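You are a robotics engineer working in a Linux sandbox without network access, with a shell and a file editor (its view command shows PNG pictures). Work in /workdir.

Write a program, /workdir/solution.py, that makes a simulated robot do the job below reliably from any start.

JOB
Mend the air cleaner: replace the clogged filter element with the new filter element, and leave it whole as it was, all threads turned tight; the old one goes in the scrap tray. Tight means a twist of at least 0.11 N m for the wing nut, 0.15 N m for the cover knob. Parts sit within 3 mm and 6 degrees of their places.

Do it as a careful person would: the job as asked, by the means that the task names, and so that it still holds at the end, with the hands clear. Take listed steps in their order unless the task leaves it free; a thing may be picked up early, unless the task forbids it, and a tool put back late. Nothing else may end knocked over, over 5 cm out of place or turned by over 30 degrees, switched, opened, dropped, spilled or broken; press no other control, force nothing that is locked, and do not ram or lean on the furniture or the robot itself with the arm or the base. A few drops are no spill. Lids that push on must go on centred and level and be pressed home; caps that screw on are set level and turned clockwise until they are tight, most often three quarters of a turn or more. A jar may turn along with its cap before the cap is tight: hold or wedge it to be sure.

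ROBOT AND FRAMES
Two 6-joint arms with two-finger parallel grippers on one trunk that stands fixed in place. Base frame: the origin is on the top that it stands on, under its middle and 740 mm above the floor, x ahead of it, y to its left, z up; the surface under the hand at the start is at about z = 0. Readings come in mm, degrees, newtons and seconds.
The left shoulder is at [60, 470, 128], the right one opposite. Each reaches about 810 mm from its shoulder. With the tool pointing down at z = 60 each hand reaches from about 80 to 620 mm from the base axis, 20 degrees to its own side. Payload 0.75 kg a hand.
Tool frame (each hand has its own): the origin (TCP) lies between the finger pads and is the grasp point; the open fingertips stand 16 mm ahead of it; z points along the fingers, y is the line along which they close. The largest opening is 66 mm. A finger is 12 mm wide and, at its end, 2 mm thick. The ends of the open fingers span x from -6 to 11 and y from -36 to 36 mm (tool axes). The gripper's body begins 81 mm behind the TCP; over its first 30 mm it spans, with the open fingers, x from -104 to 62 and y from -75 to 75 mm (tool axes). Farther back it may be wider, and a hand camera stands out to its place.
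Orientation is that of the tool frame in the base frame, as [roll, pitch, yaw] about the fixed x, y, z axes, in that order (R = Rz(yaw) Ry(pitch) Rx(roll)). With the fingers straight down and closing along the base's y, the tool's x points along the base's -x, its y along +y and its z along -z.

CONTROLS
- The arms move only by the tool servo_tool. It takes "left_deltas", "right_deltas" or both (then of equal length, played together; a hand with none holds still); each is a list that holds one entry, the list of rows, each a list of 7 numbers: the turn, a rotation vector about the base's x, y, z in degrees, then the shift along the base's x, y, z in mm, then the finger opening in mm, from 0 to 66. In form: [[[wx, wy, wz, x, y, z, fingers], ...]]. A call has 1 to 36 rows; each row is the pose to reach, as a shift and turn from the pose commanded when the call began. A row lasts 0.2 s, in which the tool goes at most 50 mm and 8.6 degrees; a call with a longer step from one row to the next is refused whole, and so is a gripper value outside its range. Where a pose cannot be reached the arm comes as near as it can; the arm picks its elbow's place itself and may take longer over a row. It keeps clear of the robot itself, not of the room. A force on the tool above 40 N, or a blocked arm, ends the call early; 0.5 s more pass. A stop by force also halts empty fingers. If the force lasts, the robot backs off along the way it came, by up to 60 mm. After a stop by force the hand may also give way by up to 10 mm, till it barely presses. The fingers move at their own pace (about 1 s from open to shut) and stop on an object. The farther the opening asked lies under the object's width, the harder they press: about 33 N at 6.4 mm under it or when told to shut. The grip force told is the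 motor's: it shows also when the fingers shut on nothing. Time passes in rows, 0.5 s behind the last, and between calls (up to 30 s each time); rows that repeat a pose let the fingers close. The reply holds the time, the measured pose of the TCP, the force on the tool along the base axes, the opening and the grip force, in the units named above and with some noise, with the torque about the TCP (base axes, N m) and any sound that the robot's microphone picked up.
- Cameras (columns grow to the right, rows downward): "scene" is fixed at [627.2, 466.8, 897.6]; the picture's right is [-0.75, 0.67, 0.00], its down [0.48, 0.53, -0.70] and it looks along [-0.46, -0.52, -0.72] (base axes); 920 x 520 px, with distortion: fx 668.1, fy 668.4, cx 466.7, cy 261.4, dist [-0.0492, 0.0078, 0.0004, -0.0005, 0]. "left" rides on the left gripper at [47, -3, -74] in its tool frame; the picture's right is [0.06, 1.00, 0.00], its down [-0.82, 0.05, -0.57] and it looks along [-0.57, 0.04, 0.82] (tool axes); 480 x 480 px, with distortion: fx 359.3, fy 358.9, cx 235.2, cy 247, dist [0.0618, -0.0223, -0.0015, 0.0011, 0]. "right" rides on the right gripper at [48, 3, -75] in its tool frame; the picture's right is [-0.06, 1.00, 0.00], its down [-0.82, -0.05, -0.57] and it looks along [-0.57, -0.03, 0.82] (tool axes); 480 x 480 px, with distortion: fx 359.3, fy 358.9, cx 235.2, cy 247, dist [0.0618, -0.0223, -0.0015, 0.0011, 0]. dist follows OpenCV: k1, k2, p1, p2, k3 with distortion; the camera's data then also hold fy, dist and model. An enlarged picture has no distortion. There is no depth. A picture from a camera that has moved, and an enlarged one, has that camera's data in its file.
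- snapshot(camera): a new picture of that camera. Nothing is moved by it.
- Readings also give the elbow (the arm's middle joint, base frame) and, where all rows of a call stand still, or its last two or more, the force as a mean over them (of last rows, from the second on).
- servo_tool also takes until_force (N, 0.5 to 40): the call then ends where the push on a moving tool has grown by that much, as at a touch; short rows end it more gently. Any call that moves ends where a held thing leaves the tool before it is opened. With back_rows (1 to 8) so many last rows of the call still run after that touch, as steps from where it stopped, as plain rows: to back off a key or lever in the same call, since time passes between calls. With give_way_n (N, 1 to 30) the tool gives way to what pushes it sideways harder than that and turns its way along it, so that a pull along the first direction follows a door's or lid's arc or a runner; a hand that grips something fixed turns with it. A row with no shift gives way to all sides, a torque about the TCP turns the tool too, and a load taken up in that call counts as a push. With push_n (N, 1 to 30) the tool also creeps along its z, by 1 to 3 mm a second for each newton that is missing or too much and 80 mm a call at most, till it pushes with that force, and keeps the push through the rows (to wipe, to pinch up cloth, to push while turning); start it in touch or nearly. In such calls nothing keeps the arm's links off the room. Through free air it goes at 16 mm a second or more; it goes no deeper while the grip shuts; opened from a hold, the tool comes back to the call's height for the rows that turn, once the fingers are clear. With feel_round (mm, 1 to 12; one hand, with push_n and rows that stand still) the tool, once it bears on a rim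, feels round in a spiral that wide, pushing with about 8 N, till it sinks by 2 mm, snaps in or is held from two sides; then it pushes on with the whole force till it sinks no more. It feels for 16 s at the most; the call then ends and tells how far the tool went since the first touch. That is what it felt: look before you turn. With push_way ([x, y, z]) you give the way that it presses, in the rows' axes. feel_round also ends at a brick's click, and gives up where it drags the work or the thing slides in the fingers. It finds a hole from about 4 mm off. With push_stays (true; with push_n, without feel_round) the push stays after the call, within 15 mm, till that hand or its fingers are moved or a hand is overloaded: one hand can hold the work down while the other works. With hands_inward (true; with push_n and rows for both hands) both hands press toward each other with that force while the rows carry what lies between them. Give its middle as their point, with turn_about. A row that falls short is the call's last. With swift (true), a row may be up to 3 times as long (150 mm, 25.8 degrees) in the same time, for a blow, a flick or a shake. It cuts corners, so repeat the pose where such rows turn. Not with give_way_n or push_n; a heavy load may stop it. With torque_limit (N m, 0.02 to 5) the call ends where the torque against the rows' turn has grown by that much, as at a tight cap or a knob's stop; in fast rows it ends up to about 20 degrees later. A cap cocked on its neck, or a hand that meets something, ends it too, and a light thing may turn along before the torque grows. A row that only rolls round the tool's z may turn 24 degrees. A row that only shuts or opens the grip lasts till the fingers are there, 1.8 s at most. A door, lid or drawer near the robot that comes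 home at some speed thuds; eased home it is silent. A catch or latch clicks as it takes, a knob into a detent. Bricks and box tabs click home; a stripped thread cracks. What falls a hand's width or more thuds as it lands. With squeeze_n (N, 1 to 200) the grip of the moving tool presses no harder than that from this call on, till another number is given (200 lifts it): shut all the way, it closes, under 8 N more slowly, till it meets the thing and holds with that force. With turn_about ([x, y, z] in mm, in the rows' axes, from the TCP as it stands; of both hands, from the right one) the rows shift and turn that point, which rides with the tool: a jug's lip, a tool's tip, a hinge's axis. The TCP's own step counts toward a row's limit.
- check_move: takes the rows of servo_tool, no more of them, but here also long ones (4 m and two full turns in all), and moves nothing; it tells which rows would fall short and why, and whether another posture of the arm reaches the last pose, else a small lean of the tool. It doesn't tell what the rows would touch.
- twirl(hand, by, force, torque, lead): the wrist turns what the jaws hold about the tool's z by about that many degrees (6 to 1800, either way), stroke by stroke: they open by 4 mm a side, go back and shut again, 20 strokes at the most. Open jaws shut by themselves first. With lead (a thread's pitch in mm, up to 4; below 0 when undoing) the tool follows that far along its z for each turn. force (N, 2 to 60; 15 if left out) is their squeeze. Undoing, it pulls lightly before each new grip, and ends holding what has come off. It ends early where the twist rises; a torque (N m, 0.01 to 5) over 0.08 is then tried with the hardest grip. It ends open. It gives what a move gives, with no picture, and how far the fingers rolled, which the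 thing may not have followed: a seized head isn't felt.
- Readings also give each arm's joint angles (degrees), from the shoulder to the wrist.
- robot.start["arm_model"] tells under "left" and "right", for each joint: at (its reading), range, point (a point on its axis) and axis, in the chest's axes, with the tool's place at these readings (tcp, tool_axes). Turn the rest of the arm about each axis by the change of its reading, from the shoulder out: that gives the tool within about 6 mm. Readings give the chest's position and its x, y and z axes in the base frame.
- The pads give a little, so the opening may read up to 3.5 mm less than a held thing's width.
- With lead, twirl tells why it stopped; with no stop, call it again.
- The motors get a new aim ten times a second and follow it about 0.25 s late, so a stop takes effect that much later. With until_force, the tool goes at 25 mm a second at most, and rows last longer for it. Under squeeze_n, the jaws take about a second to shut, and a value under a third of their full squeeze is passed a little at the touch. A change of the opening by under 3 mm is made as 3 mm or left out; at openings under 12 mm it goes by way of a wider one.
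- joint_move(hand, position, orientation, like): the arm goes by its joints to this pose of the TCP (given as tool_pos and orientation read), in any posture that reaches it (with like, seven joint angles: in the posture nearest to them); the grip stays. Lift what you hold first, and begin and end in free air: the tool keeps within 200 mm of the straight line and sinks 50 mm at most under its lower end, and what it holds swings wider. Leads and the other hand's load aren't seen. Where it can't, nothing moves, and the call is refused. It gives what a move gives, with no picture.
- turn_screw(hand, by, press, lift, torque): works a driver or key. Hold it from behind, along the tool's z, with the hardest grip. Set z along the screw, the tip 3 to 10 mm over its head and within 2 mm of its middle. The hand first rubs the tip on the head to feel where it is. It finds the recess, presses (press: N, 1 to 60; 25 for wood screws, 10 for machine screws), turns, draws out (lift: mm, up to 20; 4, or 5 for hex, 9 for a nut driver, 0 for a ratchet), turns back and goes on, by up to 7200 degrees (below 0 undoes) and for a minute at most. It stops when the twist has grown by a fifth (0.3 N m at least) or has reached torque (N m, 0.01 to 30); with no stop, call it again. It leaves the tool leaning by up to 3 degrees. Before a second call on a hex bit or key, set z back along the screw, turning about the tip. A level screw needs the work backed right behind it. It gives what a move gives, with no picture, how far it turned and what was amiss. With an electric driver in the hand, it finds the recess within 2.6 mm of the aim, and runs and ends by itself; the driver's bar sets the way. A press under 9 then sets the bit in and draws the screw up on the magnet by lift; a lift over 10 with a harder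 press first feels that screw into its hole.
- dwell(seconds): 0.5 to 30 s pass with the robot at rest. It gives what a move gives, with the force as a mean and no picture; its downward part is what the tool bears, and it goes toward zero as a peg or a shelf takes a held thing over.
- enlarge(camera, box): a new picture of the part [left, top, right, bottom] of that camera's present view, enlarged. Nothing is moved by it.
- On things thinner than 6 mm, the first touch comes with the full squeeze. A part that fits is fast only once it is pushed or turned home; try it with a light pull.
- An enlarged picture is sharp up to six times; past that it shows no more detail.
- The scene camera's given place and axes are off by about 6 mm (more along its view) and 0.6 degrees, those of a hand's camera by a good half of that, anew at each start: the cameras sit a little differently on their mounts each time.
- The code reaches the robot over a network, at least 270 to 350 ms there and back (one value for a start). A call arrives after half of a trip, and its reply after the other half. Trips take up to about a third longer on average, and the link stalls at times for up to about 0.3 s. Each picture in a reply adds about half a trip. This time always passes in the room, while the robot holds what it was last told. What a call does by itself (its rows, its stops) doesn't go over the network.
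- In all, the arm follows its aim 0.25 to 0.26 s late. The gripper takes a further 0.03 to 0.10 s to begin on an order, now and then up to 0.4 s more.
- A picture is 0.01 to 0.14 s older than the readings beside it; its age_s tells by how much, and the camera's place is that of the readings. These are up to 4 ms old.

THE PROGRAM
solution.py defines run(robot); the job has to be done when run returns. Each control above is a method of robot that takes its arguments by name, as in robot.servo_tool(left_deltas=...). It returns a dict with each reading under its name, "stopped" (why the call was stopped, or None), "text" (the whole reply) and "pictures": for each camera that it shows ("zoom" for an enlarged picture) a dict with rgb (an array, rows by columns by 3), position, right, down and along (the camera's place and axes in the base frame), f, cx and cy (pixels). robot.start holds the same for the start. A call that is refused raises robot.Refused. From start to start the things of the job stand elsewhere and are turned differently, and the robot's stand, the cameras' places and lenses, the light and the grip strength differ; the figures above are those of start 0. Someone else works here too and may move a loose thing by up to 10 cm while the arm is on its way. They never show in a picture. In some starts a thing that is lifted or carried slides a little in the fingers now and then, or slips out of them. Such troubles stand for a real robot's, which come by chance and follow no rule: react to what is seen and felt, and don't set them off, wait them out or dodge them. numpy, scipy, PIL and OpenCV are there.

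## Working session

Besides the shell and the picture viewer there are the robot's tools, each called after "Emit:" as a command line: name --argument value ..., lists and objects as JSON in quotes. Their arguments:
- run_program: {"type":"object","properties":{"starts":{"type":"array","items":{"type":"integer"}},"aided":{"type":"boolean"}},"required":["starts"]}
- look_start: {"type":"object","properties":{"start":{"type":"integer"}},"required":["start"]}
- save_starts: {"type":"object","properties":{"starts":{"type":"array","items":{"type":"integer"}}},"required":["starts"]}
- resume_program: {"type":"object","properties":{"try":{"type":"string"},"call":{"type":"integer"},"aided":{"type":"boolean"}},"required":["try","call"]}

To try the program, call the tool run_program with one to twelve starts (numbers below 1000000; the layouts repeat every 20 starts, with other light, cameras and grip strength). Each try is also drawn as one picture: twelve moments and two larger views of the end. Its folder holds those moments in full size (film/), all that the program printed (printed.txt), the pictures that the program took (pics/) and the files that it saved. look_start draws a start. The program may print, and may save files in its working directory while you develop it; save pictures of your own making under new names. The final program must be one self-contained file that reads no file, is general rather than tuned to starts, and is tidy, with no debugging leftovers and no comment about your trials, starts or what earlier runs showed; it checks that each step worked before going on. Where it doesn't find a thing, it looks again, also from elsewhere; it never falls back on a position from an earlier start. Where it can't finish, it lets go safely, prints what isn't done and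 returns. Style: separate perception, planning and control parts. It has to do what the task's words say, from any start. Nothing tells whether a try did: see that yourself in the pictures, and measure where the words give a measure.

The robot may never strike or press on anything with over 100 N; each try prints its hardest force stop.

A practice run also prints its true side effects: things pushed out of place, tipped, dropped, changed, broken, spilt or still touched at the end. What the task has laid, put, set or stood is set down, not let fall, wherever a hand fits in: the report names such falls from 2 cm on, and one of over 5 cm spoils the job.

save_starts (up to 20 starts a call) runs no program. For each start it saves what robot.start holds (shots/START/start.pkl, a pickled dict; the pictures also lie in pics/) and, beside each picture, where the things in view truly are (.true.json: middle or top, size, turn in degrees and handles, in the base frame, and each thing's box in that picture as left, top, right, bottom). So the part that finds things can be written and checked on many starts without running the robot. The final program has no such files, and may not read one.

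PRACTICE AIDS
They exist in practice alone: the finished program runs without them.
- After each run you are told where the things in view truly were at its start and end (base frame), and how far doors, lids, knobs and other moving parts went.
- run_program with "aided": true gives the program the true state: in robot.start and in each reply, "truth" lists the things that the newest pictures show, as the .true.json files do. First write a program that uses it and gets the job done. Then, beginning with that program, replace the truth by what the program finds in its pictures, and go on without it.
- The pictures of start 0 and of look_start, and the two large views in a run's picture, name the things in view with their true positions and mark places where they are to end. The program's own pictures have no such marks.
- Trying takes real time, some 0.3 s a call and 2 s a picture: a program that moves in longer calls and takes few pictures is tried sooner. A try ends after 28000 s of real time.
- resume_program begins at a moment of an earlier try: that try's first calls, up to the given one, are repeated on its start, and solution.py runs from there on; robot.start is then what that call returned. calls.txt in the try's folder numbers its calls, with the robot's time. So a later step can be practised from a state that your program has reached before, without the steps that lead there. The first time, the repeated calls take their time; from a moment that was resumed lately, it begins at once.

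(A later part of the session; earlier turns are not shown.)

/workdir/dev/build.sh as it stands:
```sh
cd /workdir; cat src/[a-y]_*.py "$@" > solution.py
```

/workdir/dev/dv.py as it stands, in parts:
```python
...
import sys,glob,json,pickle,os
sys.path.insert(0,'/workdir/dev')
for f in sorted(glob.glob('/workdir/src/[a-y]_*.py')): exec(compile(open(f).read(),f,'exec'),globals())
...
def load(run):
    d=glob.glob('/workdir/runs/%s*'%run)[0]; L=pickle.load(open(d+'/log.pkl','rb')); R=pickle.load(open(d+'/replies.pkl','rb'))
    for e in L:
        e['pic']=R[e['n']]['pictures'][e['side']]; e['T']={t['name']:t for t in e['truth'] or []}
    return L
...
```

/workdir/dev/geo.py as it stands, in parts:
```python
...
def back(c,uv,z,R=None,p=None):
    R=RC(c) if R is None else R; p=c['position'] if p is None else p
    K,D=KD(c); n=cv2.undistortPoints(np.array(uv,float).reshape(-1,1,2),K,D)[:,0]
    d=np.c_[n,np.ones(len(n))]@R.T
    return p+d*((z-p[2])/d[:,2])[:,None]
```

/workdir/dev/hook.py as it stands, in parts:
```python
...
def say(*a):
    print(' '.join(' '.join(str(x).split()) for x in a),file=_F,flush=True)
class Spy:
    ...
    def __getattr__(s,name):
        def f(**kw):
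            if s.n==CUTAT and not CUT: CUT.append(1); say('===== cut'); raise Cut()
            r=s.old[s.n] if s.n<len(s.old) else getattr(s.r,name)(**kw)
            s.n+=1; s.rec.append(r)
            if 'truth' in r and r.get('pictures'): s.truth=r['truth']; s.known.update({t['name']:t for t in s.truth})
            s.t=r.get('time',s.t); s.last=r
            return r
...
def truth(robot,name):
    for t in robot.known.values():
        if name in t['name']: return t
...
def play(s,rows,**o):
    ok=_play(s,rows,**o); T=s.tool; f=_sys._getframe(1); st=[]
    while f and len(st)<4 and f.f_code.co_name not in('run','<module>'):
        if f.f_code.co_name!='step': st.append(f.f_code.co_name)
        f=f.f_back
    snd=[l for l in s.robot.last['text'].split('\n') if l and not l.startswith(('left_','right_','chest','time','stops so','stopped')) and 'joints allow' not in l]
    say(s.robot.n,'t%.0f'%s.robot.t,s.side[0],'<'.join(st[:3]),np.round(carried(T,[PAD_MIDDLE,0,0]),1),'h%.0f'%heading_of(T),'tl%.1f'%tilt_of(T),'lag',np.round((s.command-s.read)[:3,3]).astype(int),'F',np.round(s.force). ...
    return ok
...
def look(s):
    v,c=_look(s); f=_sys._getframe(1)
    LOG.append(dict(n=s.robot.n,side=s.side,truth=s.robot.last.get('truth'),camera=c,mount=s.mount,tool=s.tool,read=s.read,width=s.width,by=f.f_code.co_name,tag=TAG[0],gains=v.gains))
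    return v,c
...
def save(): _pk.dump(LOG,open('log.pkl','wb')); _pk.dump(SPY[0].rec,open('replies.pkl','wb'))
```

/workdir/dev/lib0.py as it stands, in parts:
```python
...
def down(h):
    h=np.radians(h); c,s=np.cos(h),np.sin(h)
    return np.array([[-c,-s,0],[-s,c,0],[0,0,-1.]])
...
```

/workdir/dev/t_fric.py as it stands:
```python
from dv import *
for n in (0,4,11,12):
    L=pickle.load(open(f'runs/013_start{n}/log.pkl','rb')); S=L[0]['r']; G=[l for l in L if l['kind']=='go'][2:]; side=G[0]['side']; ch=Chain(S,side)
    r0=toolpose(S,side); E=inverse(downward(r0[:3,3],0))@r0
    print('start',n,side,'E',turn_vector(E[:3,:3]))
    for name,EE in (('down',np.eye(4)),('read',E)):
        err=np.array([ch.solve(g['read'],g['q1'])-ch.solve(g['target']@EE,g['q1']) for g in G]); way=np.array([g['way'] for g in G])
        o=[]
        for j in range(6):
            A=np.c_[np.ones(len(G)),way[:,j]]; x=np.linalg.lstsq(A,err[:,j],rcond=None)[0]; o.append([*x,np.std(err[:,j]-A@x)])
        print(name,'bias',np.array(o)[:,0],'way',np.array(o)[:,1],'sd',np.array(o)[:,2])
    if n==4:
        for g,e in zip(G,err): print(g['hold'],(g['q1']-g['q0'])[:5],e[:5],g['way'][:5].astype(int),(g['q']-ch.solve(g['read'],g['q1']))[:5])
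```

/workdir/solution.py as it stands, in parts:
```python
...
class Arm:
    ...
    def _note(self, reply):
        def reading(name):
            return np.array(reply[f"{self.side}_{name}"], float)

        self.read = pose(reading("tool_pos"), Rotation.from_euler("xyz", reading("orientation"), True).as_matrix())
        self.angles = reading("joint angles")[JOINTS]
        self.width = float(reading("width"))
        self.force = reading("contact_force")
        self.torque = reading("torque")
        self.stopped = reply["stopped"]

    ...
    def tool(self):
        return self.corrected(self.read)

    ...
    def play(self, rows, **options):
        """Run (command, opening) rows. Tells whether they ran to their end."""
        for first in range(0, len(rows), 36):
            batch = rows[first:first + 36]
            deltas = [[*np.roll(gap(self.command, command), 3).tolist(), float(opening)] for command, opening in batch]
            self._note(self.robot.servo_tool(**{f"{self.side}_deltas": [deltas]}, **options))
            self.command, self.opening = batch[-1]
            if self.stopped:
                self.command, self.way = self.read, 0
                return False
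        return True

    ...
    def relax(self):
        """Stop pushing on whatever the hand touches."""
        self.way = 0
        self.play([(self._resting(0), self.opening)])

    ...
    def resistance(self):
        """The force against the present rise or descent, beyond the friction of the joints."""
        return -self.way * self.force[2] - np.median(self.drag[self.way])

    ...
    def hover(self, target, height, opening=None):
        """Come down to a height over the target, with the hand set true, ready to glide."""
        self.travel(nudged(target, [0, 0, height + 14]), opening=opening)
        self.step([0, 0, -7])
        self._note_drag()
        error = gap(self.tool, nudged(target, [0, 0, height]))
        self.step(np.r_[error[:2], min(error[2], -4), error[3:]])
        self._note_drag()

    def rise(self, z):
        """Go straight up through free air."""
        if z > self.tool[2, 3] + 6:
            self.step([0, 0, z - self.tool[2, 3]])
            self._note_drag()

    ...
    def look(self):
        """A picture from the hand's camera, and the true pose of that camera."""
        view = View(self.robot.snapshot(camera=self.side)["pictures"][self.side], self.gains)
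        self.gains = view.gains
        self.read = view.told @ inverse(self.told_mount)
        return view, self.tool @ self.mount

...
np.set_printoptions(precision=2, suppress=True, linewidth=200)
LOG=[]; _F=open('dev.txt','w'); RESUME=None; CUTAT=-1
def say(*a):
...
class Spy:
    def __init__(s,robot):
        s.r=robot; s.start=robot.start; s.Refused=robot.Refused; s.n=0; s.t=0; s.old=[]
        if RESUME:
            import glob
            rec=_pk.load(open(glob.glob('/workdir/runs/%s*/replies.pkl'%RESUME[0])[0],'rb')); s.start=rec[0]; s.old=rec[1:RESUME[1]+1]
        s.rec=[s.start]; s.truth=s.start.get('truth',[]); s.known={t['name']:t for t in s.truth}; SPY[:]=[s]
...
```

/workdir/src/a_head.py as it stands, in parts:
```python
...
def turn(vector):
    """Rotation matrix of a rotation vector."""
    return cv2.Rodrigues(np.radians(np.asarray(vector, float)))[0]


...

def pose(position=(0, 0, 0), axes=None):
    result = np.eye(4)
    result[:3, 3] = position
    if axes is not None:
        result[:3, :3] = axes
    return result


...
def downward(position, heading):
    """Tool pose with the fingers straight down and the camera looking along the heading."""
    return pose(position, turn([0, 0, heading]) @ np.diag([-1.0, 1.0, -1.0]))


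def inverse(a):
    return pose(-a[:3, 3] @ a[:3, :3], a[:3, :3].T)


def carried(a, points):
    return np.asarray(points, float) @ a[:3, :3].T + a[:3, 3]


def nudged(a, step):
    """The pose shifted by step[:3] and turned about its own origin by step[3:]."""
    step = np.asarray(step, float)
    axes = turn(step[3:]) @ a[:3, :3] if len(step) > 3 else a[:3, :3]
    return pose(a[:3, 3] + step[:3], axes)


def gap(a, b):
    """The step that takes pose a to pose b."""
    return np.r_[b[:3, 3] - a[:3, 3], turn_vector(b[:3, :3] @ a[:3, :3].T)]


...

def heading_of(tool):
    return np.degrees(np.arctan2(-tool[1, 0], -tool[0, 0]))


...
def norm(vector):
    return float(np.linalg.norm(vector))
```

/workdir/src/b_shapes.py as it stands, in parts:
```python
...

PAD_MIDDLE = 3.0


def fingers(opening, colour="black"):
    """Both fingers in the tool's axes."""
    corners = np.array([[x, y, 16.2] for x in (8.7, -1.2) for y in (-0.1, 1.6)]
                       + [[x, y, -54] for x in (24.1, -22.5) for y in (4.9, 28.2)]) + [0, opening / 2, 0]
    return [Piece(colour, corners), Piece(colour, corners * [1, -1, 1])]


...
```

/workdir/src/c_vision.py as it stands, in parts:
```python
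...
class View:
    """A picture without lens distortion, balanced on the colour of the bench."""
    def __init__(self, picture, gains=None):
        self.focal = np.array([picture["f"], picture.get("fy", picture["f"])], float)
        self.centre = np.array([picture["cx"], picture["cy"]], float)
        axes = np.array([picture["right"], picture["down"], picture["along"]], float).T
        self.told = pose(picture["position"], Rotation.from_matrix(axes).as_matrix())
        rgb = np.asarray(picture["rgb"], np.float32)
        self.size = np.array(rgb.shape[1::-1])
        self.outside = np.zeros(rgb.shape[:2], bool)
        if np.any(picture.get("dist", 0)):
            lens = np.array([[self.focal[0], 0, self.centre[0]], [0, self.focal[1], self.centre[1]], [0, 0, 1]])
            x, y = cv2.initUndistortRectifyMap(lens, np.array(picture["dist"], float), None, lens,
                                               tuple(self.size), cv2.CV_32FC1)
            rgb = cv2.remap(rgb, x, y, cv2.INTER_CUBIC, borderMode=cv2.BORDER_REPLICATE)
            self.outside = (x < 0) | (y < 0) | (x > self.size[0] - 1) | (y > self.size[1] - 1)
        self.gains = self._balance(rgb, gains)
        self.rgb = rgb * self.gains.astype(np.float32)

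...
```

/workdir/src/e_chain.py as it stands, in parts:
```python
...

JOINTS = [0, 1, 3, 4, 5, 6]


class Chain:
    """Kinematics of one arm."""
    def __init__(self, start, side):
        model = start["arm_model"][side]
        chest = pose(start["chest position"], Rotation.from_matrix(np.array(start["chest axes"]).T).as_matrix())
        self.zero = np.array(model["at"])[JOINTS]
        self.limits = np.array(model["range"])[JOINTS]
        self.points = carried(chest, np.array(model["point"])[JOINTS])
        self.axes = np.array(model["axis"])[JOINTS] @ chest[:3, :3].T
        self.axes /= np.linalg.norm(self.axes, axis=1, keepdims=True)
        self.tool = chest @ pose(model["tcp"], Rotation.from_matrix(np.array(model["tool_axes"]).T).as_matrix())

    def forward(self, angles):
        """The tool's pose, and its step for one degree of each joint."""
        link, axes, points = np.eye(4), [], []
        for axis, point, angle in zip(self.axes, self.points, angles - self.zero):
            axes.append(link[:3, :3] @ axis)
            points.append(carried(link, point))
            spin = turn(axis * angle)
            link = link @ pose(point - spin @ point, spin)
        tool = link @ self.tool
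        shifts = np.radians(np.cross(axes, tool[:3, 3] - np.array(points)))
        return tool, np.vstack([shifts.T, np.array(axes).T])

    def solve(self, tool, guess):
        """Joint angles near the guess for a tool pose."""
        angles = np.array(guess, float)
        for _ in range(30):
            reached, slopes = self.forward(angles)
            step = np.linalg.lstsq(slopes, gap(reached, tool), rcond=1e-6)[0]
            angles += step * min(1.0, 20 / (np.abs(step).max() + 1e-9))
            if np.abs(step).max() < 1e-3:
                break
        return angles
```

View /tmp/a.png

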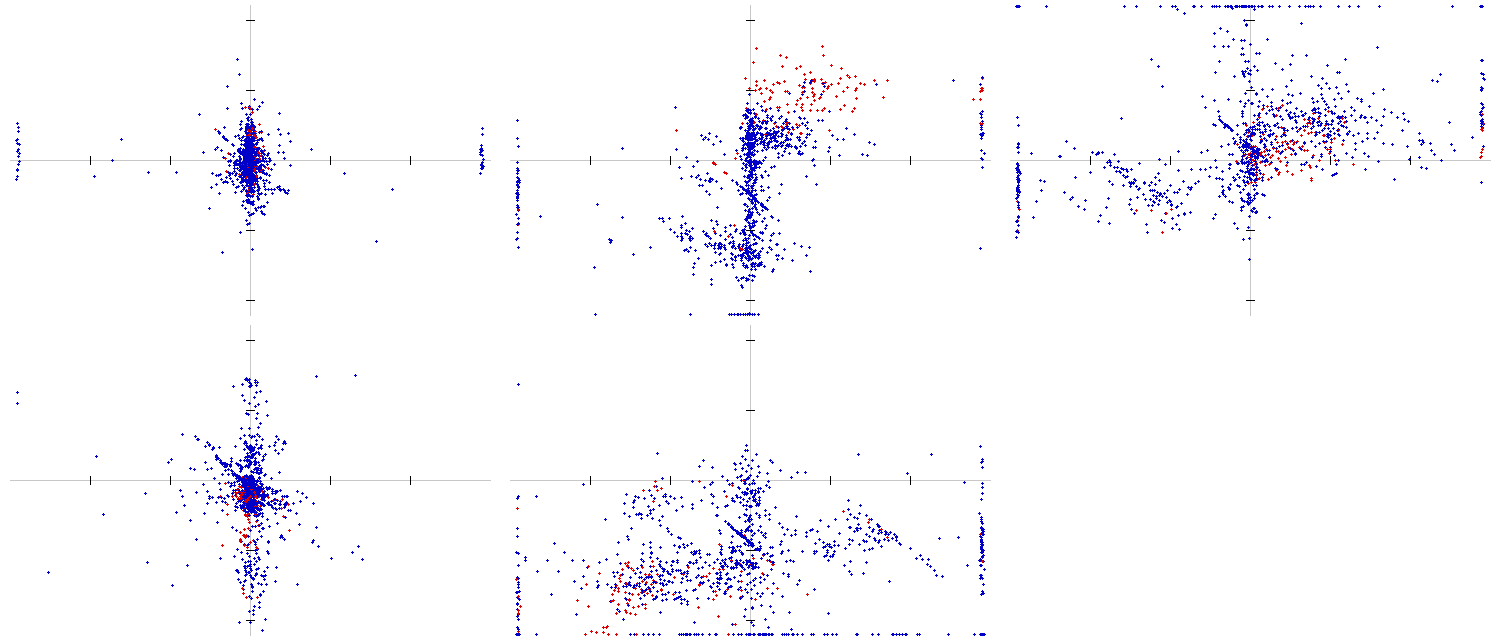

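```bash
cd /workdir/; PYTHONPATH=dev python3 dev/t_fric.py 2>&1 | grep -E "^(start|down)" | cut -c1-200; cat > /tmp/t.py <<'E'
import pickle,numpy as np
np.set_printoptions(precision=2,suppress=True,linewidth=200)
D=[d for d in pickle.load(open('/tmp/D.pkl','rb')) if d[0]<812 and abs(d[7][2])<8]
for j in range(6):
    R=[(np.sign((d[2]-d[1])[j]),d[9][2,j],(d[4]-d[2])[j],d[5],abs((d[2]-d[1])[j])) for d in D if abs((d[2]-d[1])[j])>.25]; R=np.array(R)
    for name,m in (('short',R[:,4]<2),('long',R[:,4]>=2)):
        r=R[m]; 
        if len(r)<8: continue
        A=np.c_[np.ones(len(r)),r[:,0],r[:,1]-r[:,1].mean()]; x=np.linalg.lstsq(A,r[:,2],rcond=None)[0]; print(j,name,len(r),'mid,half,perlever',x,'lever',r[:,1].mean().round(1),r[:,1].std().round(1),'sd',np.std(r[:,2]-A@x).round(2))
E
python3 /tmp/t.py
```

```text
0 short 34 mid,half,perlever [0.01 0.07 0.  ] lever 0.0 0.0 sd 0.23
0 long 32 mid,half,perlever [ 0.06 -0.    0.  ] lever 0.0 0.0 sd 0.18
1 short 316 mid,half,perlever [-0.13  0.64  0.27] lever -7.6 1.2 sd 0.3
1 long 71 mid,half,perlever [0.1  0.69 0.23] lever -6.3 1.4 sd 0.24
2 short 396 mid,half,perlever [ 0.03  0.41 -0.35] lever -5.1 0.3 sd 0.31
2 long 118 mid,half,perlever [ 0.04  0.46 -0.43] lever -5.1 0.2 sd 0.34
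3 short 77 mid,half,perlever [-0.2  -0.07 -4.41] lever -0.1 0.0 sd 0.16
4 short 440 mid,half,perlever [-1.11  0.23  0.48] lever -0.1 0.0 sd 0.35
4 long 120 mid,half,perlever [-1.29  0.28  1.01] lever -0.1 0.0 sd 0.3
5 short 143 mid,half,perlever [    0.41     0.03 20209.15] lever 0.0 0.0 sd 0.22
5 long 109 mid,half,perlever [    0.36     0.31 12620.22] lever 0.0 0.0 sd 0.2
```

```bash
cd /workdir
mkdir -p old; cp -r src old/src_ctx3a
python3 - <<'E'
s=open('src/e_chain.py').read()
s=s.replace('''JOINTS = [0, 1, 3, 4, 5, 6]
''','''JOINTS = [0, 1, 3, 4, 5, 6]
PADS = pose([3.0, 0, 0])  # the middle of the pads in the tool's axes; "hand" poses are those of this point
''').replace('''        self.tool = chest @ pose(model["tcp"], Rotation.from_matrix(np.array(model["tool_axes"]).T).as_matrix())
''','''        self.hand = chest @ pose(model["tcp"], axes_of(model["tool_axes"])) @ PADS
''').replace('''Rotation.from_matrix(np.array(start["chest axes"]).T).as_matrix()''','axes_of(start["chest axes"])').replace('self.tool','self.hand').replace("The tool's pose","The hand's pose").replace('tool = link','hand = link').replace('tool[:3, 3]','hand[:3, 3]').replace('return tool,','return hand,').replace('def solve(self, tool,','def solve(self, hand,').replace('for a tool pose','for a hand pose').replace('gap(reached, tool)','gap(reached, hand)')
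open('src/e_chain.py','w').write(s)
s=open('src/a_head.py').read()
s=s.replace('def pose(position','''def axes_of(directions):
    """Rotation matrix with these three rounded directions as its columns."""
    return Rotation.from_matrix(np.array(directions, float).T).as_matrix()


def pose(position''').replace('"""Tool pose with','"""Hand pose with').replace('''def heading_of(tool):
    return np.degrees(np.arctan2(-tool[1, 0], -tool[0, 0]))''','''def heading_of(hand):
    return np.degrees(np.arctan2(-hand[1, 0], -hand[0, 0]))''')
open('src/a_head.py','w').write(s)
s=open('src/b_shapes.py').read()
s=s.replace("PAD_MIDDLE = 3.0\n\n\n","").replace("in the tool's axes","in the hand's axes").replace("(8.7, -1.2)","(5.7, -4.2)").replace("(24.1, -22.5)","(21.1, -25.5)")
open('src/b_shapes.py','w').write(s)
s=open('src/c_vision.py').read()
s=s.replace('''        axes = np.array([picture["right"], picture["down"], picture["along"]], float).T
        self.told = pose(picture["position"], Rotation.from_matrix(axes).as_matrix())
''','''        self.told = pose(picture["position"], axes_of([picture["right"], picture["down"], picture["along"]]))
''')
open('src/c_vision.py','w').write(s)
s=open('dev/hook.py').read()
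s=s.replace("T=s.tool; f","T=s.hand; f").replace("carried(T,[PAD_MIDDLE,0,0])","T[:3,3]").replace("tool=s.tool","tool=s.hand").replace("if f.f_code.co_name!='step'","if f.f_code.co_name not in('step','_follow')").replace("'lag',np.round((s.command-s.read)[:3,3]).astype(int)","'lag',np.round(s._lag()[[1,2,4]],1)")
open('dev/hook.py','w').write(s)
E
cat > src/f_arm.py <<'E'


class Arm:
    """Moves one hand in true coordinates, against the errors of its readings and the friction of its joints.

    A joint sticks while its aim leads it by between sag - slack and sag + slack degrees.
    """

    def __init__(self, robot, side):
        self.robot, self.side = robot, side
        self.chain = Chain(robot.start, side)
        self.shoulder = self.chain.points[1]
        self._note(robot.start)
        self.sag = np.array([0, -0.3, 0, -0.1, -0.9, 0])
        self.slack = np.array([0.06, 0.6, 0.4, 0.05, 0.22, 0.2])
        self.strain = np.zeros(6)
        self.way = 0
        self.drag = {1: [6.0], 0: [0.0], -1: [4.0]}
        self.command = self._aim(self.angles + np.clip(0, self.sag - self.slack, self.sag + self.slack))
        self.opening = self.width
        self.errors = np.zeros(13)
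        self.told_mount = inverse(self.read) @ View(robot.start["pictures"][side]).told
        self.mount = self.told_mount
        self.gains = None

    def _note(self, reply):
        def reading(name):
            return np.array(reply[f"{self.side}_{name}"], float)

        axes = Rotation.from_euler("xyz", reading("orientation"), degrees=True).as_matrix()
        self.read = pose(reading("tool_pos"), axes) @ PADS
        self.angles = self.chain.solve(self.read, reading("joint angles")[JOINTS])
        self.width = float(reading("width"))
        self.force = reading("contact_force")
        self.torque = reading("torque")
        self.stopped = reply["stopped"]

    def true_pose(self, angles, errors=None):
        """The hand's true pose at joint angles as they are read."""
        errors = self.errors if errors is None else errors
        hand = nudged(self.chain.forward(angles + errors[:6])[0], errors[6:9])
        return hand @ pose([*errors[9:11], 0], turn([*errors[11:13], 0]))

    @property
    def hand(self):
        return self.true_pose(self.angles)

    def fit_errors(self, sightings):
        """Explain sightings (joint angles, true pose) by offsets of the joints, the base and the hand."""
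        spread = np.r_[[3] * 6, 25, 25, 3, 1, 1, 0.3, 0.3]

        def misses(errors):
            gaps = [gap(self.true_pose(angles, errors), true) for angles, true in sightings]
            return np.r_[np.ravel(gaps / np.repeat([0.3, 0.12], 3)), errors / spread]

        self.errors = least_squares(misses, self.errors, loss="soft_l1", f_scale=2, x_scale=spread).x

    def _angles_for(self, hand, guess):
        """Joint angles, as they will read, for a true pose."""
        plain = hand @ inverse(pose([*self.errors[9:11], 0], turn([*self.errors[11:13], 0])))
        return self.chain.solve(nudged(plain, -self.errors[6:9]), guess + self.errors[:6]) - self.errors[:6]

    def _aim(self, angles):
        return self.chain.forward(angles)[0]

    def _lag(self):
        return self.chain.solve(self.command, self.angles) - self.angles

    def play(self, commands, **options):
        """Run through commanded poses. Tells whether the rows ran to their end."""
        rows, last = [], self.command @ inverse(PADS)
        for command in commands:
            step = gap(last, command @ inverse(PADS))
            count = int(max(norm(step[:3]) / 48, norm(step[3:]) / 8.4)) + 1
            rows += [nudged(last, step * (k + 1) / count) for k in range(count)]
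            last = rows[-1]
        for first in range(0, len(rows), 36):
            start = self.command @ inverse(PADS)
            deltas = [[*np.roll(gap(start, row), 3).tolist(), float(self.opening)] for row in rows[first:first + 36]]
            self._note(self.robot.servo_tool(**{f"{self.side}_deltas": [deltas]}, **options))
            self.command = rows[first:first + 36][-1] @ PADS
            if self.stopped:
                self.command = self._aim(self.angles + np.clip(0, self.sag - self.slack, self.sag + self.slack))
                self.way, self.strain = 0, np.zeros(6)
                return False
        return True

    def _follow(self, hands, **options):
        """Go through true poses, leading each joint by its friction."""
        commands, angles = [], self.angles
        for hand in hands:
            earlier, angles = angles, self._angles_for(hand, angles)
            ways = np.clip((angles - earlier) / 0.1, -1, 1)
            commands.append(self._aim(angles + self.sag + ways * self.slack + self.strain))
        return self.play(commands, **options), angles - self.angles

    def travel(self, *hands, opening=None):
        """Go through free air by way of these poses, never swinging the camera's view round by the back."""
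        self.opening = self.opening if opening is None else opening
        self.way, self.strain = 0, np.zeros(6)
        path = [self.hand]
        for end in hands:
            start = path[-1]
            leans = [inverse(downward(p[:3, 3], heading_of(p))) @ p for p in (start, end)]
            lean = gap(*leans)[3:]
            swing = heading_of(end) - heading_of(start)
            count = int(max(norm(end[:3, 3] - start[:3, 3]) / 30, (abs(swing) + norm(lean)) / 7)) + 1
            path += [downward(start[:3, 3] * (1 - share) + end[:3, 3] * share, heading_of(start) + swing * share)
                     @ nudged(leans[0], np.r_[0, 0, 0, lean * share]) for share in np.arange(1, count + 1) / count]
        return self._follow(path[1:])[0]

    def step(self, shift):
        """A short move up or down. What the joints fall short by is added to the next steps the same way."""
        shift = np.r_[shift, np.zeros(6 - len(shift))]
        if np.sign(shift[2]) != self.way:
            self.way, self.strain = int(np.sign(shift[2])), np.zeros(6)
        count = int(max(norm(shift[:3]) / 12, norm(shift[3:]) / 5)) + 1
        done, short = self._follow([nudged(self.hand, shift * (k + 1) / count) for k in range(count)])
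        if done:
            self.strain = self.strain + 0.6 * np.clip(short, -1.5, 1.5)
        return done

    def _free_step(self, shift):
        """A step through free air, which shows the joints' present sag and the force of their friction."""
        if self.step(shift):
            self.sag, self.strain = self.sag + self.strain, np.zeros(6)
            self.drag[self.way] = self.drag[self.way][-6:] + [-self.way * self.force[2]]

    def resistance(self):
        """The force against the present rise or descent, beyond the friction of the joints."""
        return -self.way * self.force[2] - np.median(self.drag[self.way])

    def glide(self, target, longest=7.0, force=5.0):
        """Rise or sink to a pose in steps that each make up for the sideways error of the last.

        Returns how far short of the target's height the hand was held up by that force, or 0.
        """
        way = int(np.sign(target[2, 3] - self.hand[2, 3]))
        for count in range(60):
            error = gap(self.hand, target)
            left = error[2] * way
            if left < 0.7:
                return 0.0
            if count and self.resistance() > force:
                break
            length = left / np.ceil(left / longest)
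            if not self.step(np.r_[np.clip(error[:2], -3, 3), way * length, np.clip(0.3 * error[3:5], -0.3, 0.3),
                                   np.clip(error[5], -3, 3)]):
                break
        return max(0.0, (target[2, 3] - self.hand[2, 3]) * way)

    def hover(self, target, height, opening=None):
        """Come down to a height over the target, with the hand set true, ready to glide."""
        self.travel(nudged(target, [0, 0, height + 21]), opening=opening)
        for above in (14, 7, 0):
            error = gap(self.hand, nudged(target, [0, 0, height + above]))
            self._free_step(np.r_[error[:2], min(error[2], -3), error[3:] * (1 if above else 0.5)])

    def rise(self, z):
        """Go straight up through free air."""
        if z > self.hand[2, 3] + 5:
            self._free_step([0, 0, z - self.hand[2, 3]])

    def relax(self):
        """Stop pushing on whatever the hand touches."""
        self.way, self.strain = 0, np.zeros(6)
        self.play([self._aim(self.angles + self.sag)])

    def grip(self, opening, squeeze=200):
        self.opening = opening
        self.play([self.command], squeeze_n=squeeze)

    def roll(self, axis, angle, rise=0.0, **options):
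        """Turn the hand about an upright axis, anticlockwise as seen from above."""
        self.way, self.strain = 0, np.zeros(6)
        start, count = self.hand, int(abs(angle) / 7.5) + 1
        return self._follow([
            pose(axis + turn([0, 0, angle * share]) @ (start[:3, 3] - axis) + [0, 0, rise * share],
                 start[:3, :3] @ turn([0, 0, -angle * share]))
            for share in np.arange(1, count + 1) / count], **options)[0]

    def look(self):
        """A picture from the hand's camera, and the true pose of that camera."""
        view = View(self.robot.snapshot(camera=self.side)["pictures"][self.side], self.gains)
        self.gains = view.gains
        self.read = view.told @ inverse(self.told_mount)
        self.angles = self.chain.solve(self.read, self.angles)
        return view, self.hand @ self.mount
E
cat > dev/x8.py <<'E'
def run(robot):
    robot=Spy(robot)
    try:
        c=np.r_[truth(robot,'cover')['centre'][:2],0]; N=truth(robot,'new'); sg=1 if N['centre'][1]>0 else -1; H=-90*sg
        a=Arm(robot,'left' if sg>0 else 'right'); b=Arm(robot,'right' if sg>0 else 'left')
        b.travel(downward([200,-sg*380,250],0)); a.travel(downward([220,sg*330,250],0))
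        for k in range(14):
            p,h=((c+[0,0,165],H),(c+[0,0,165],-H),(c+[100,sg*200,90],H),(c+[0,0,165],-H),(c+[0,0,165],-H),(c+[10,sg*180,80],H+40),(c+[0,0,165],H))[k%7]
            T=downward(p,h)
            if k%7!=4: a.rise(200); a.travel(downward(np.r_[p[:2],205],h))
            else: a.roll(c,-180*sg); a.roll(c,180*sg)
            a.hover(T,14); e0=gap(a.hand,T); a.glide(nudged(T,[0,0,7])); e1=gap(a.hand,T); a.glide(T); e=gap(a.hand,T)
            a.glide(nudged(T,[0,0,-4]),longest=2); e2=gap(a.hand,T); a.relax(); e3=gap(a.hand,T); a.glide(nudged(T,[0,0,3]),longest=2); e4=gap(a.hand,T)
            say('RES',k%7,*np.r_[e0,e1,e,e2,e3,e4].round(2))
    finally: save()
E
sh dev/build.sh dev/hook.py dev/x8.py; python3 -m py_compile solution.py
cat > dev/t_res.py <<'E'
import sys,glob,numpy as np
np.set_printoptions(precision=2,suppress=True,linewidth=200)
for d in sorted(glob.glob('/workdir/runs/%s*'%sys.argv[1])):
    R=np.array([[float(x) for x in l.split()[2:]] for l in open(d+'/dev.txt') if l.startswith('RES')]).reshape(-1,6,6); R[:,:,2]+=[14,7,0,-4,-4,3]
    print(d[-11:])
    for k,n in enumerate(('hover','g7','g0','fine','relax','up')): r=R[:,k]-(R[:,3] if n=='relax' else 0); print('  %6s'%n,'rms',np.sqrt((r**2).mean(0)),'max',np.abs(r).max(0))
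E
```

```text
(no output)
```

Emit:
run_program --starts '[4,0,12]' --aided true

```text
start 4: the program ran to its end; ended at 347 s after 251 calls; force stops 0; side effects: none; picture: runs/024_start4/film.png
truly, at the start (base frame, mm): new filter element middle [121.0, 232.0, 23.0], turned 24.0 degrees; air cleaner cover middle [180.0, 20.0, 68.0], turned -90.0 degrees; cover knob middle [180.0, 20.0, 121.0], turned -90.0 degrees; scrap top [300.0, -250.0, 4.0], turned -90.0 degrees; scrap tray middle [300.0, -250.0, 15.0], turned -90.0 degrees; leaflet middle [571.0, -17.0, 133.0], turned -96.0 degrees
truly, at the end (base frame, mm): new filter element middle [121.0, 232.0, 23.0], turned 24.0 degrees; air cleaner cover middle [180.0, 20.0, 68.0], turned -90.0 degrees; cover knob middle [180.0, 20.0, 121.0], turned -90.0 degrees; scrap top [300.0, -250.0, 4.0], turned -90.0 degrees; scrap tray middle [300.0, -250.0, 15.0], turned -90.0 degrees; leaflet middle [571.0, -17.0, 133.0], turned -96.0 degrees

start 0: the program ran to its end; ended at 332 s after 247 calls; force stops 0; side effects: none; picture: runs/024_start0/film.png
truly, at the start (base frame, mm): new filter element middle [122.0, -273.0, 23.0], turned 36.0 degrees; air cleaner cover middle [170.0, -70.0, 68.0], turned 90.0 degrees; cover knob middle [170.0, -70.0, 121.0], turned 90.0 degrees; scrap top [50.0, 200.0, 4.0], turned 90.0 degrees
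truly, at the end (base frame, mm): new filter element middle [122.0, -273.0, 23.0], turned 36.0 degrees; air cleaner cover middle [170.0, -70.0, 68.0], turned 90.0 degrees; cover knob middle [170.0, -70.0, 121.0], turned 90.0 degrees; scrap top [50.0, 200.0, 4.0], turned 90.0 degrees; scrap tray middle [50.0, 200.0, 15.0], turned 90.0 degrees; leaflet middle [-200.0, -81.0, 133.0], turned 78.0 degrees

start 12: the program ran to its end; ended at 340 s after 249 calls; force stops 0; side effects: none; picture: runs/024_start12/film.png
truly, at the start (base frame, mm): new filter element middle [229.0, 246.0, 23.0], turned 56.0 degrees; air cleaner cover middle [230.0, 70.0, 68.0], turned -90.0 degrees; cover knob middle [230.0, 70.0, 121.0], turned -90.0 degrees; scrap top [350.0, -200.0, 4.0], turned -90.0 degrees; scrap tray middle [350.0, -200.0, 15.0], turned -90.0 degrees; leaflet middle [561.0, -10.0, 133.0], turned -87.0 degrees
truly, at the end (base frame, mm): new filter element middle [229.0, 246.0, 23.0], turned 56.0 degrees; air cleaner cover middle [230.0, 70.0, 68.0], turned -90.0 degrees; cover knob middle [230.0, 70.0, 121.0], turned -90.0 degrees; scrap top [350.0, -200.0, 4.0], turned -90.0 degrees; scrap tray middle [350.0, -200.0, 15.0], turned -90.0 degrees; leaflet middle [561.0, -10.0, 133.0], turned -87.0 degrees
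```

```bash
cd /workdir; python3 dev/t_res.py 024; sed -n 3,24p runs/024_start0/dev.txt | cut -c1-100
```

```text
/024_start0
   hover rms [0.51 0.6  1.53 0.21 0.12 0.19] max [0.93 1.1  3.78 0.3  0.2  0.5 ]
      g7 rms [0.63 0.4  0.83 0.18 0.12 0.18] max [1.61 1.   2.19 0.4  0.3  0.5 ]
      g0 rms [0.52 0.59 0.48 0.17 0.1  0.14] max [1.62 1.1  1.29 0.3  0.2  0.3 ]
    fine rms [0.52 0.28 0.77 0.15 0.11 0.16] max [0.99 0.7  2.09 0.3  0.3  0.5 ]
   relax rms [0.27 0.41 0.64 0.14 0.07 0.11] max [0.61 1.1  1.72 0.3  0.2  0.3 ]
      up rms [0.55 0.47 0.52 0.24 0.15 0.11] max [1.29 0.8  1.11 0.64 0.39 0.2 ]
024_start12
   hover rms [0.39 0.47 2.26 0.25 0.19 0.14] max [1.1  1.1  6.78 0.42 0.4  0.3 ]
      g7 rms [0.45 0.54 0.71 0.25 0.15 0.14] max [1.01 1.   1.72 0.44 0.3  0.3 ]
      g0 rms [0.52 0.42 0.98 0.18 0.14 0.13] max [0.97 0.9  2.   0.44 0.3  0.3 ]
    fine rms [0.37 0.35 0.8  0.16 0.16 0.14] max [0.82 0.6  1.89 0.3  0.3  0.3 ]
   relax rms [0.23 0.41 0.37 0.1  0.06 0.16] max [0.49 1.1  1.   0.2  0.12 0.4 ]
      up rms [0.52 0.4  0.62 0.16 0.16 0.21] max [1.01 0.8  0.98 0.31 0.33 0.5 ]
/024_start4
   hover rms [0.37 0.47 3.27 0.31 0.28 0.17] max [0.81 0.8  8.79 0.5  0.6  0.5 ]
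      g7 rms [0.46 0.35 1.53 0.24 0.21 0.13] max [0.8  0.9  3.72 0.5  0.4  0.3 ]
      g0 rms [0.43 0.37 1.41 0.22 0.17 0.15] max [0.8 0.9 3.5 0.4 0.4 0.3]
    fine rms [0.45 0.28 0.84 0.13 0.14 0.1 ] max [0.8  0.6  2.59 0.3  0.3  0.2 ]
   relax rms [0.28 0.43 0.87 0.12 0.11 0.12] max [0.61 1.   2.59 0.3  0.22 0.4 ]
      up rms [0.38 0.27 0.88 0.15 0.1  0.17] max [0.9  0.6  2.69 0.3  0.2  0.5 ]
3 t7 r travel [167.8 -68.6 201.2] h90 tl0.3 lag [-0.1 -0.6 -0.4] F [ -3 -10 -4] Tz -0.01 w 66.0  
4 t8 r travel<hover [168.2 -68.4 197.1] h90 tl0.2 lag [-1.3 0.3 -0.9] F [ 3 11 2] Tz -0.02 w 66.0  
5 t9 r _free_step<hover [167.9 -68.8 189.3] h90 tl0.1 lag [-1.1 0. -0.6] F [ 3 11 2] Tz -0.05 w 66.0
6 t10 r _free_step<hover [168.6 -70. 183.9] h90 tl0.2 lag [-1.2 -0.1 -0.7] F [ 3 11 3] Tz 0.0 w 66.0
7 t11 r _free_step<hover [169.4 -69.6 178.3] h90 tl0.1 lag [ 0.1 -0.2 -0.4] F [1 3 5] Tz -0.01 w 66.
8 t12 r glide [170.1 -69.6 172.3] h90 tl0.1 lag [-0. 0.2 -0.8] F [0 0 5] Tz 0.0 w 66.0  
9 t13 r glide [170. -69.9 169. ] h90 tl0.1 lag [-0.6 0.2 -0.8] F [2 6 4] Tz -0.01 w 66.0  
10 t14 r glide [169.6 -70.5 164.6] h90 tl0.1 lag [-0. -0.1 -0.7] F [0 1 3] Tz -0.05 w 66.0  
11 t16 r glide [170.1 -70.3 163.1] h90 tl0.1 lag [ 0.1 0. -0.8] F [0 1 5] Tz -0.03 w 66.0  
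12 t16 r glide [170.2 -70.4 162.7] h90 tl0.1 lag [-0.1 0. -0.9] F [-2 -4 1] Tz 0.03 w 66.0  
13 t18 r glide [170.6 -69.7 161.5] h90 tl0.0 lag [ 0.1 0.2 -0.8] F [0 1 5] Tz 0.04 w 66.0  
14 t18 r relax [170.3 -70.8 161.3] h90 tl0.3 lag [-0.5 -0.6 -0.6] F [-2 -5 -6] Tz -0.02 w 66.0  
15 t20 r glide [170.5 -70. 164.5] h90 tl0.2 lag [-0.3 -0.7 -0.3] F [-2 -6 -4] Tz -0.06 w 66.0  
16 t21 r glide [170.6 -69.8 166.2] h90 tl0.1 lag [-1.1 -0.7 -0.2] F [ 0 4 -5] Tz 0.02 w 66.0  
17 t22 r glide [170.7 -69.8 167. ] h90 tl0.1 lag [-1.2 -0.8 -0.1] F [ 1 2 -6] Tz -0.05 w 66.0  
18 t23 r glide [170.3 -70.2 167.9] h90 tl0.1 lag [-1.2 -0.5 -0.2] F [ 2 7 -3] Tz -0.02 w 66.0  
RES 0 0.59 -0.4 -13.29 -0.1 -0.0 -0.2 -0.09 -0.4 -7.31 0.1 0.1 0.1 0.4 0.5 0.39 0.1 -0.0 0.0 -0.6 -0
19 t24 r _free_step<rise [169.8 -70.8 199.7] h90 tl0.2 lag [-1.1 -0.9 -0.2] F [ 0 3 -5] Tz -0.01 w 6
20 t30 r travel [171.6 -69.4 202.5] h-90 tl0.4 lag [-1.1 -0.4 -0.3] F [ 2 6 -1] Tz 0.02 w 66.0  
21 t31 r travel<hover [170.9 -69.9 199.4] h-90 tl0.1 lag [-1.2 -0. -0.6] F [ 4 13 4] Tz 0.02 w 66.0 
22 t32 r _free_step<hover [170.3 -70.3 193. ] h-90 tl0.2 lag [-0.8 -0.1 -0.6] F [3 9 2] Tz 0.0 w 66.
23 t33 r _free_step<hover [170.2 -70. 188.5] h-90 tl0.2 lag [ 0.2 0.3 -1. ] F [0 0 5] Tz -0.01 w 66.
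```

```bash
cd /tmp; cat > /workdir/dev/replay.py <<'E'
import re,pickle,glob,numpy as np
def replay(run,patch=None,src=None):
    d=glob.glob('/workdir/runs/%s*'%run)[0]; n=len(pickle.load(open(d+'/replies.pkl','rb')))-1
    G={}; exec(open(src or d+'/solution.py').read().replace("open('dev.txt','w')","open('/tmp/dev.txt','w')"),G); G['RESUME']=(run,n); G['save']=lambda:None
    if patch: patch(G)
    class R: start={}; Refused=type('Refused',(Exception,),{})
    G['run'](R()); return G
E
cat > /tmp/t.py <<'E'
import sys,cv2; sys.path.insert(0,'/workdir/dev')
from replay import *
D=[]
def patch(G):
    A=G['Arm']; s0=A.step
    def step(a,shift):
        q0=a.angles; want=a._angles_for(G['nudged'](a.hand,np.r_[shift,np.zeros(6-len(shift))]),q0)-q0; r=s0(a,shift)
        if abs(shift[2])<9: D.append((want,a.angles-q0,a._lag(),np.sign(shift[2]),a.sag.copy()))
        return r
    A.step=step
for r in ('024_start0','024_start4','024_start12'): replay(r,patch)
im=np.full((700,1500,3),255,np.uint8)
for j,S in ((0,600),(1,160),(2,110)):
  for row in (0,1):
    ox,oy=250+500*j,175+350*row; cv2.line(im,(ox-240,oy),(ox+240,oy),(200,200,200)); cv2.line(im,(ox,oy-170),(ox,oy+170),(200,200,200))
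    for t in (-1,-.5,-.1,.1,.5,1): cv2.line(im,(int(ox+t*S),oy-4),(int(ox+t*S),oy+4),(0,0,0)) if abs(t*S)<240 else 0
    if row==0: cv2.line(im,(ox-170,oy+170),(ox+170,oy-170),(0,200,0))
    for w,dq,lag,s,sag in D:
        x,y=(w[j],dq[j]) if row==0 else (lag[j]+dq[j],dq[j]); cv2.circle(im,(int(ox+np.clip(x*S,-245,245)),int(oy-np.clip(y*S,-172,172))),1,(200,0,0) if s<0 else (0,0,220),-1)
cv2.imwrite('/tmp/a.png',im)
E
rm -f /tmp/a.png; python3 /tmp/t.py
```

```text
(no output)
```

View /tmp/a.png

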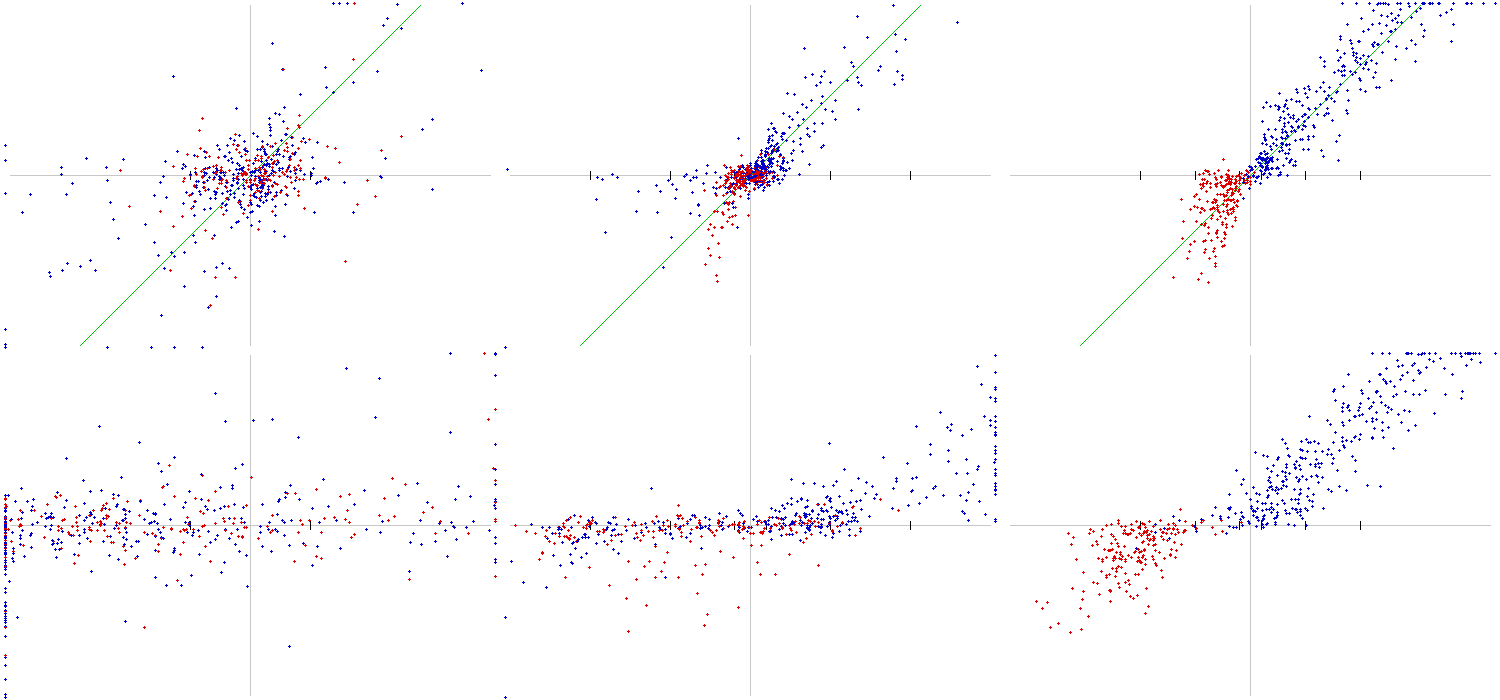

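```bash
cd /tmp; cat > /workdir/dev/t_band.py <<'E'
import sys,cv2; sys.path.insert(0,'/workdir/dev')
from replay import *
from scipy.optimize import least_squares
np.set_printoptions(precision=2,suppress=True,linewidth=200)
for r in sorted(glob.glob('/workdir/runs/%s*'%sys.argv[1])):
    D=[]
    def patch(G):
        A=G['Arm']; s0=A.step
        def step(a,shift):
            q0=a.angles; r=s0(a,shift)
            if abs(shift[2])<12: D.append((a.angles-q0,a._lag()+a.angles-q0,np.sign(G['heading_of'](a.hand))*(a.hand[2,3]>140)))
            return r
        A.step=step
    replay(r.split('/')[-1],patch); dq=np.array([d[0] for d in D]); x=np.array([d[1] for d in D]); h=np.array([d[2] for d in D]); m=h!=0
    o=[]
    for j in range(6):
        def f(p): u=x[m,j]-p[0]-p[2]*h[m]; return np.sign(u)*np.logaddexp(0,(abs(u)-p[1])/.05)*.05-dq[m,j]
        s=least_squares(f,[np.median(x[m,j]),.2,0],loss='soft_l1',f_scale=.1); o.append([*s.x,np.std(s.fun),np.std(dq[m,j])])
    print(r[-11:],'\n',np.array(o).T)
E
python3 /workdir/dev/t_band.py 024
```

```text
/024_start0 
 [[-0.25 -0.48 -0.34 -0.01 -0.53 -0.31]
 [ 0.22  0.75  0.36  0.12  0.23  0.21]
 [-0.01 -0.08 -0.   -0.09 -0.02  0.03]
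 [ 0.05  0.07  0.19  0.07  0.2   0.14]
 [ 0.06  0.11  0.64  0.08  0.68  0.25]]
024_start12 
 [[-0.24 -0.27 -0.39  0.06 -0.78 -0.21]
 [ 0.21  0.77  0.49  0.11  0.2   0.16]
 [-0.14 -0.05  0.19  0.36 -0.23 -0.19]
 [ 0.05  0.08  0.23  0.07  0.23  0.13]
 [ 0.07  0.1   0.71  0.1   0.73  0.26]]
/024_start4 
 [[-0.1  -0.11 -0.48  0.06 -0.92 -0.2 ]
 [ 0.2   0.9   0.53  3.42  0.26  0.25]
 [-0.18  0.09  0.05 -2.87 -0.06 -0.22]
 [ 0.04  0.06  0.24  0.08  0.22  0.11]
 [ 0.08  0.14  0.77  0.09  0.75  0.19]]
```

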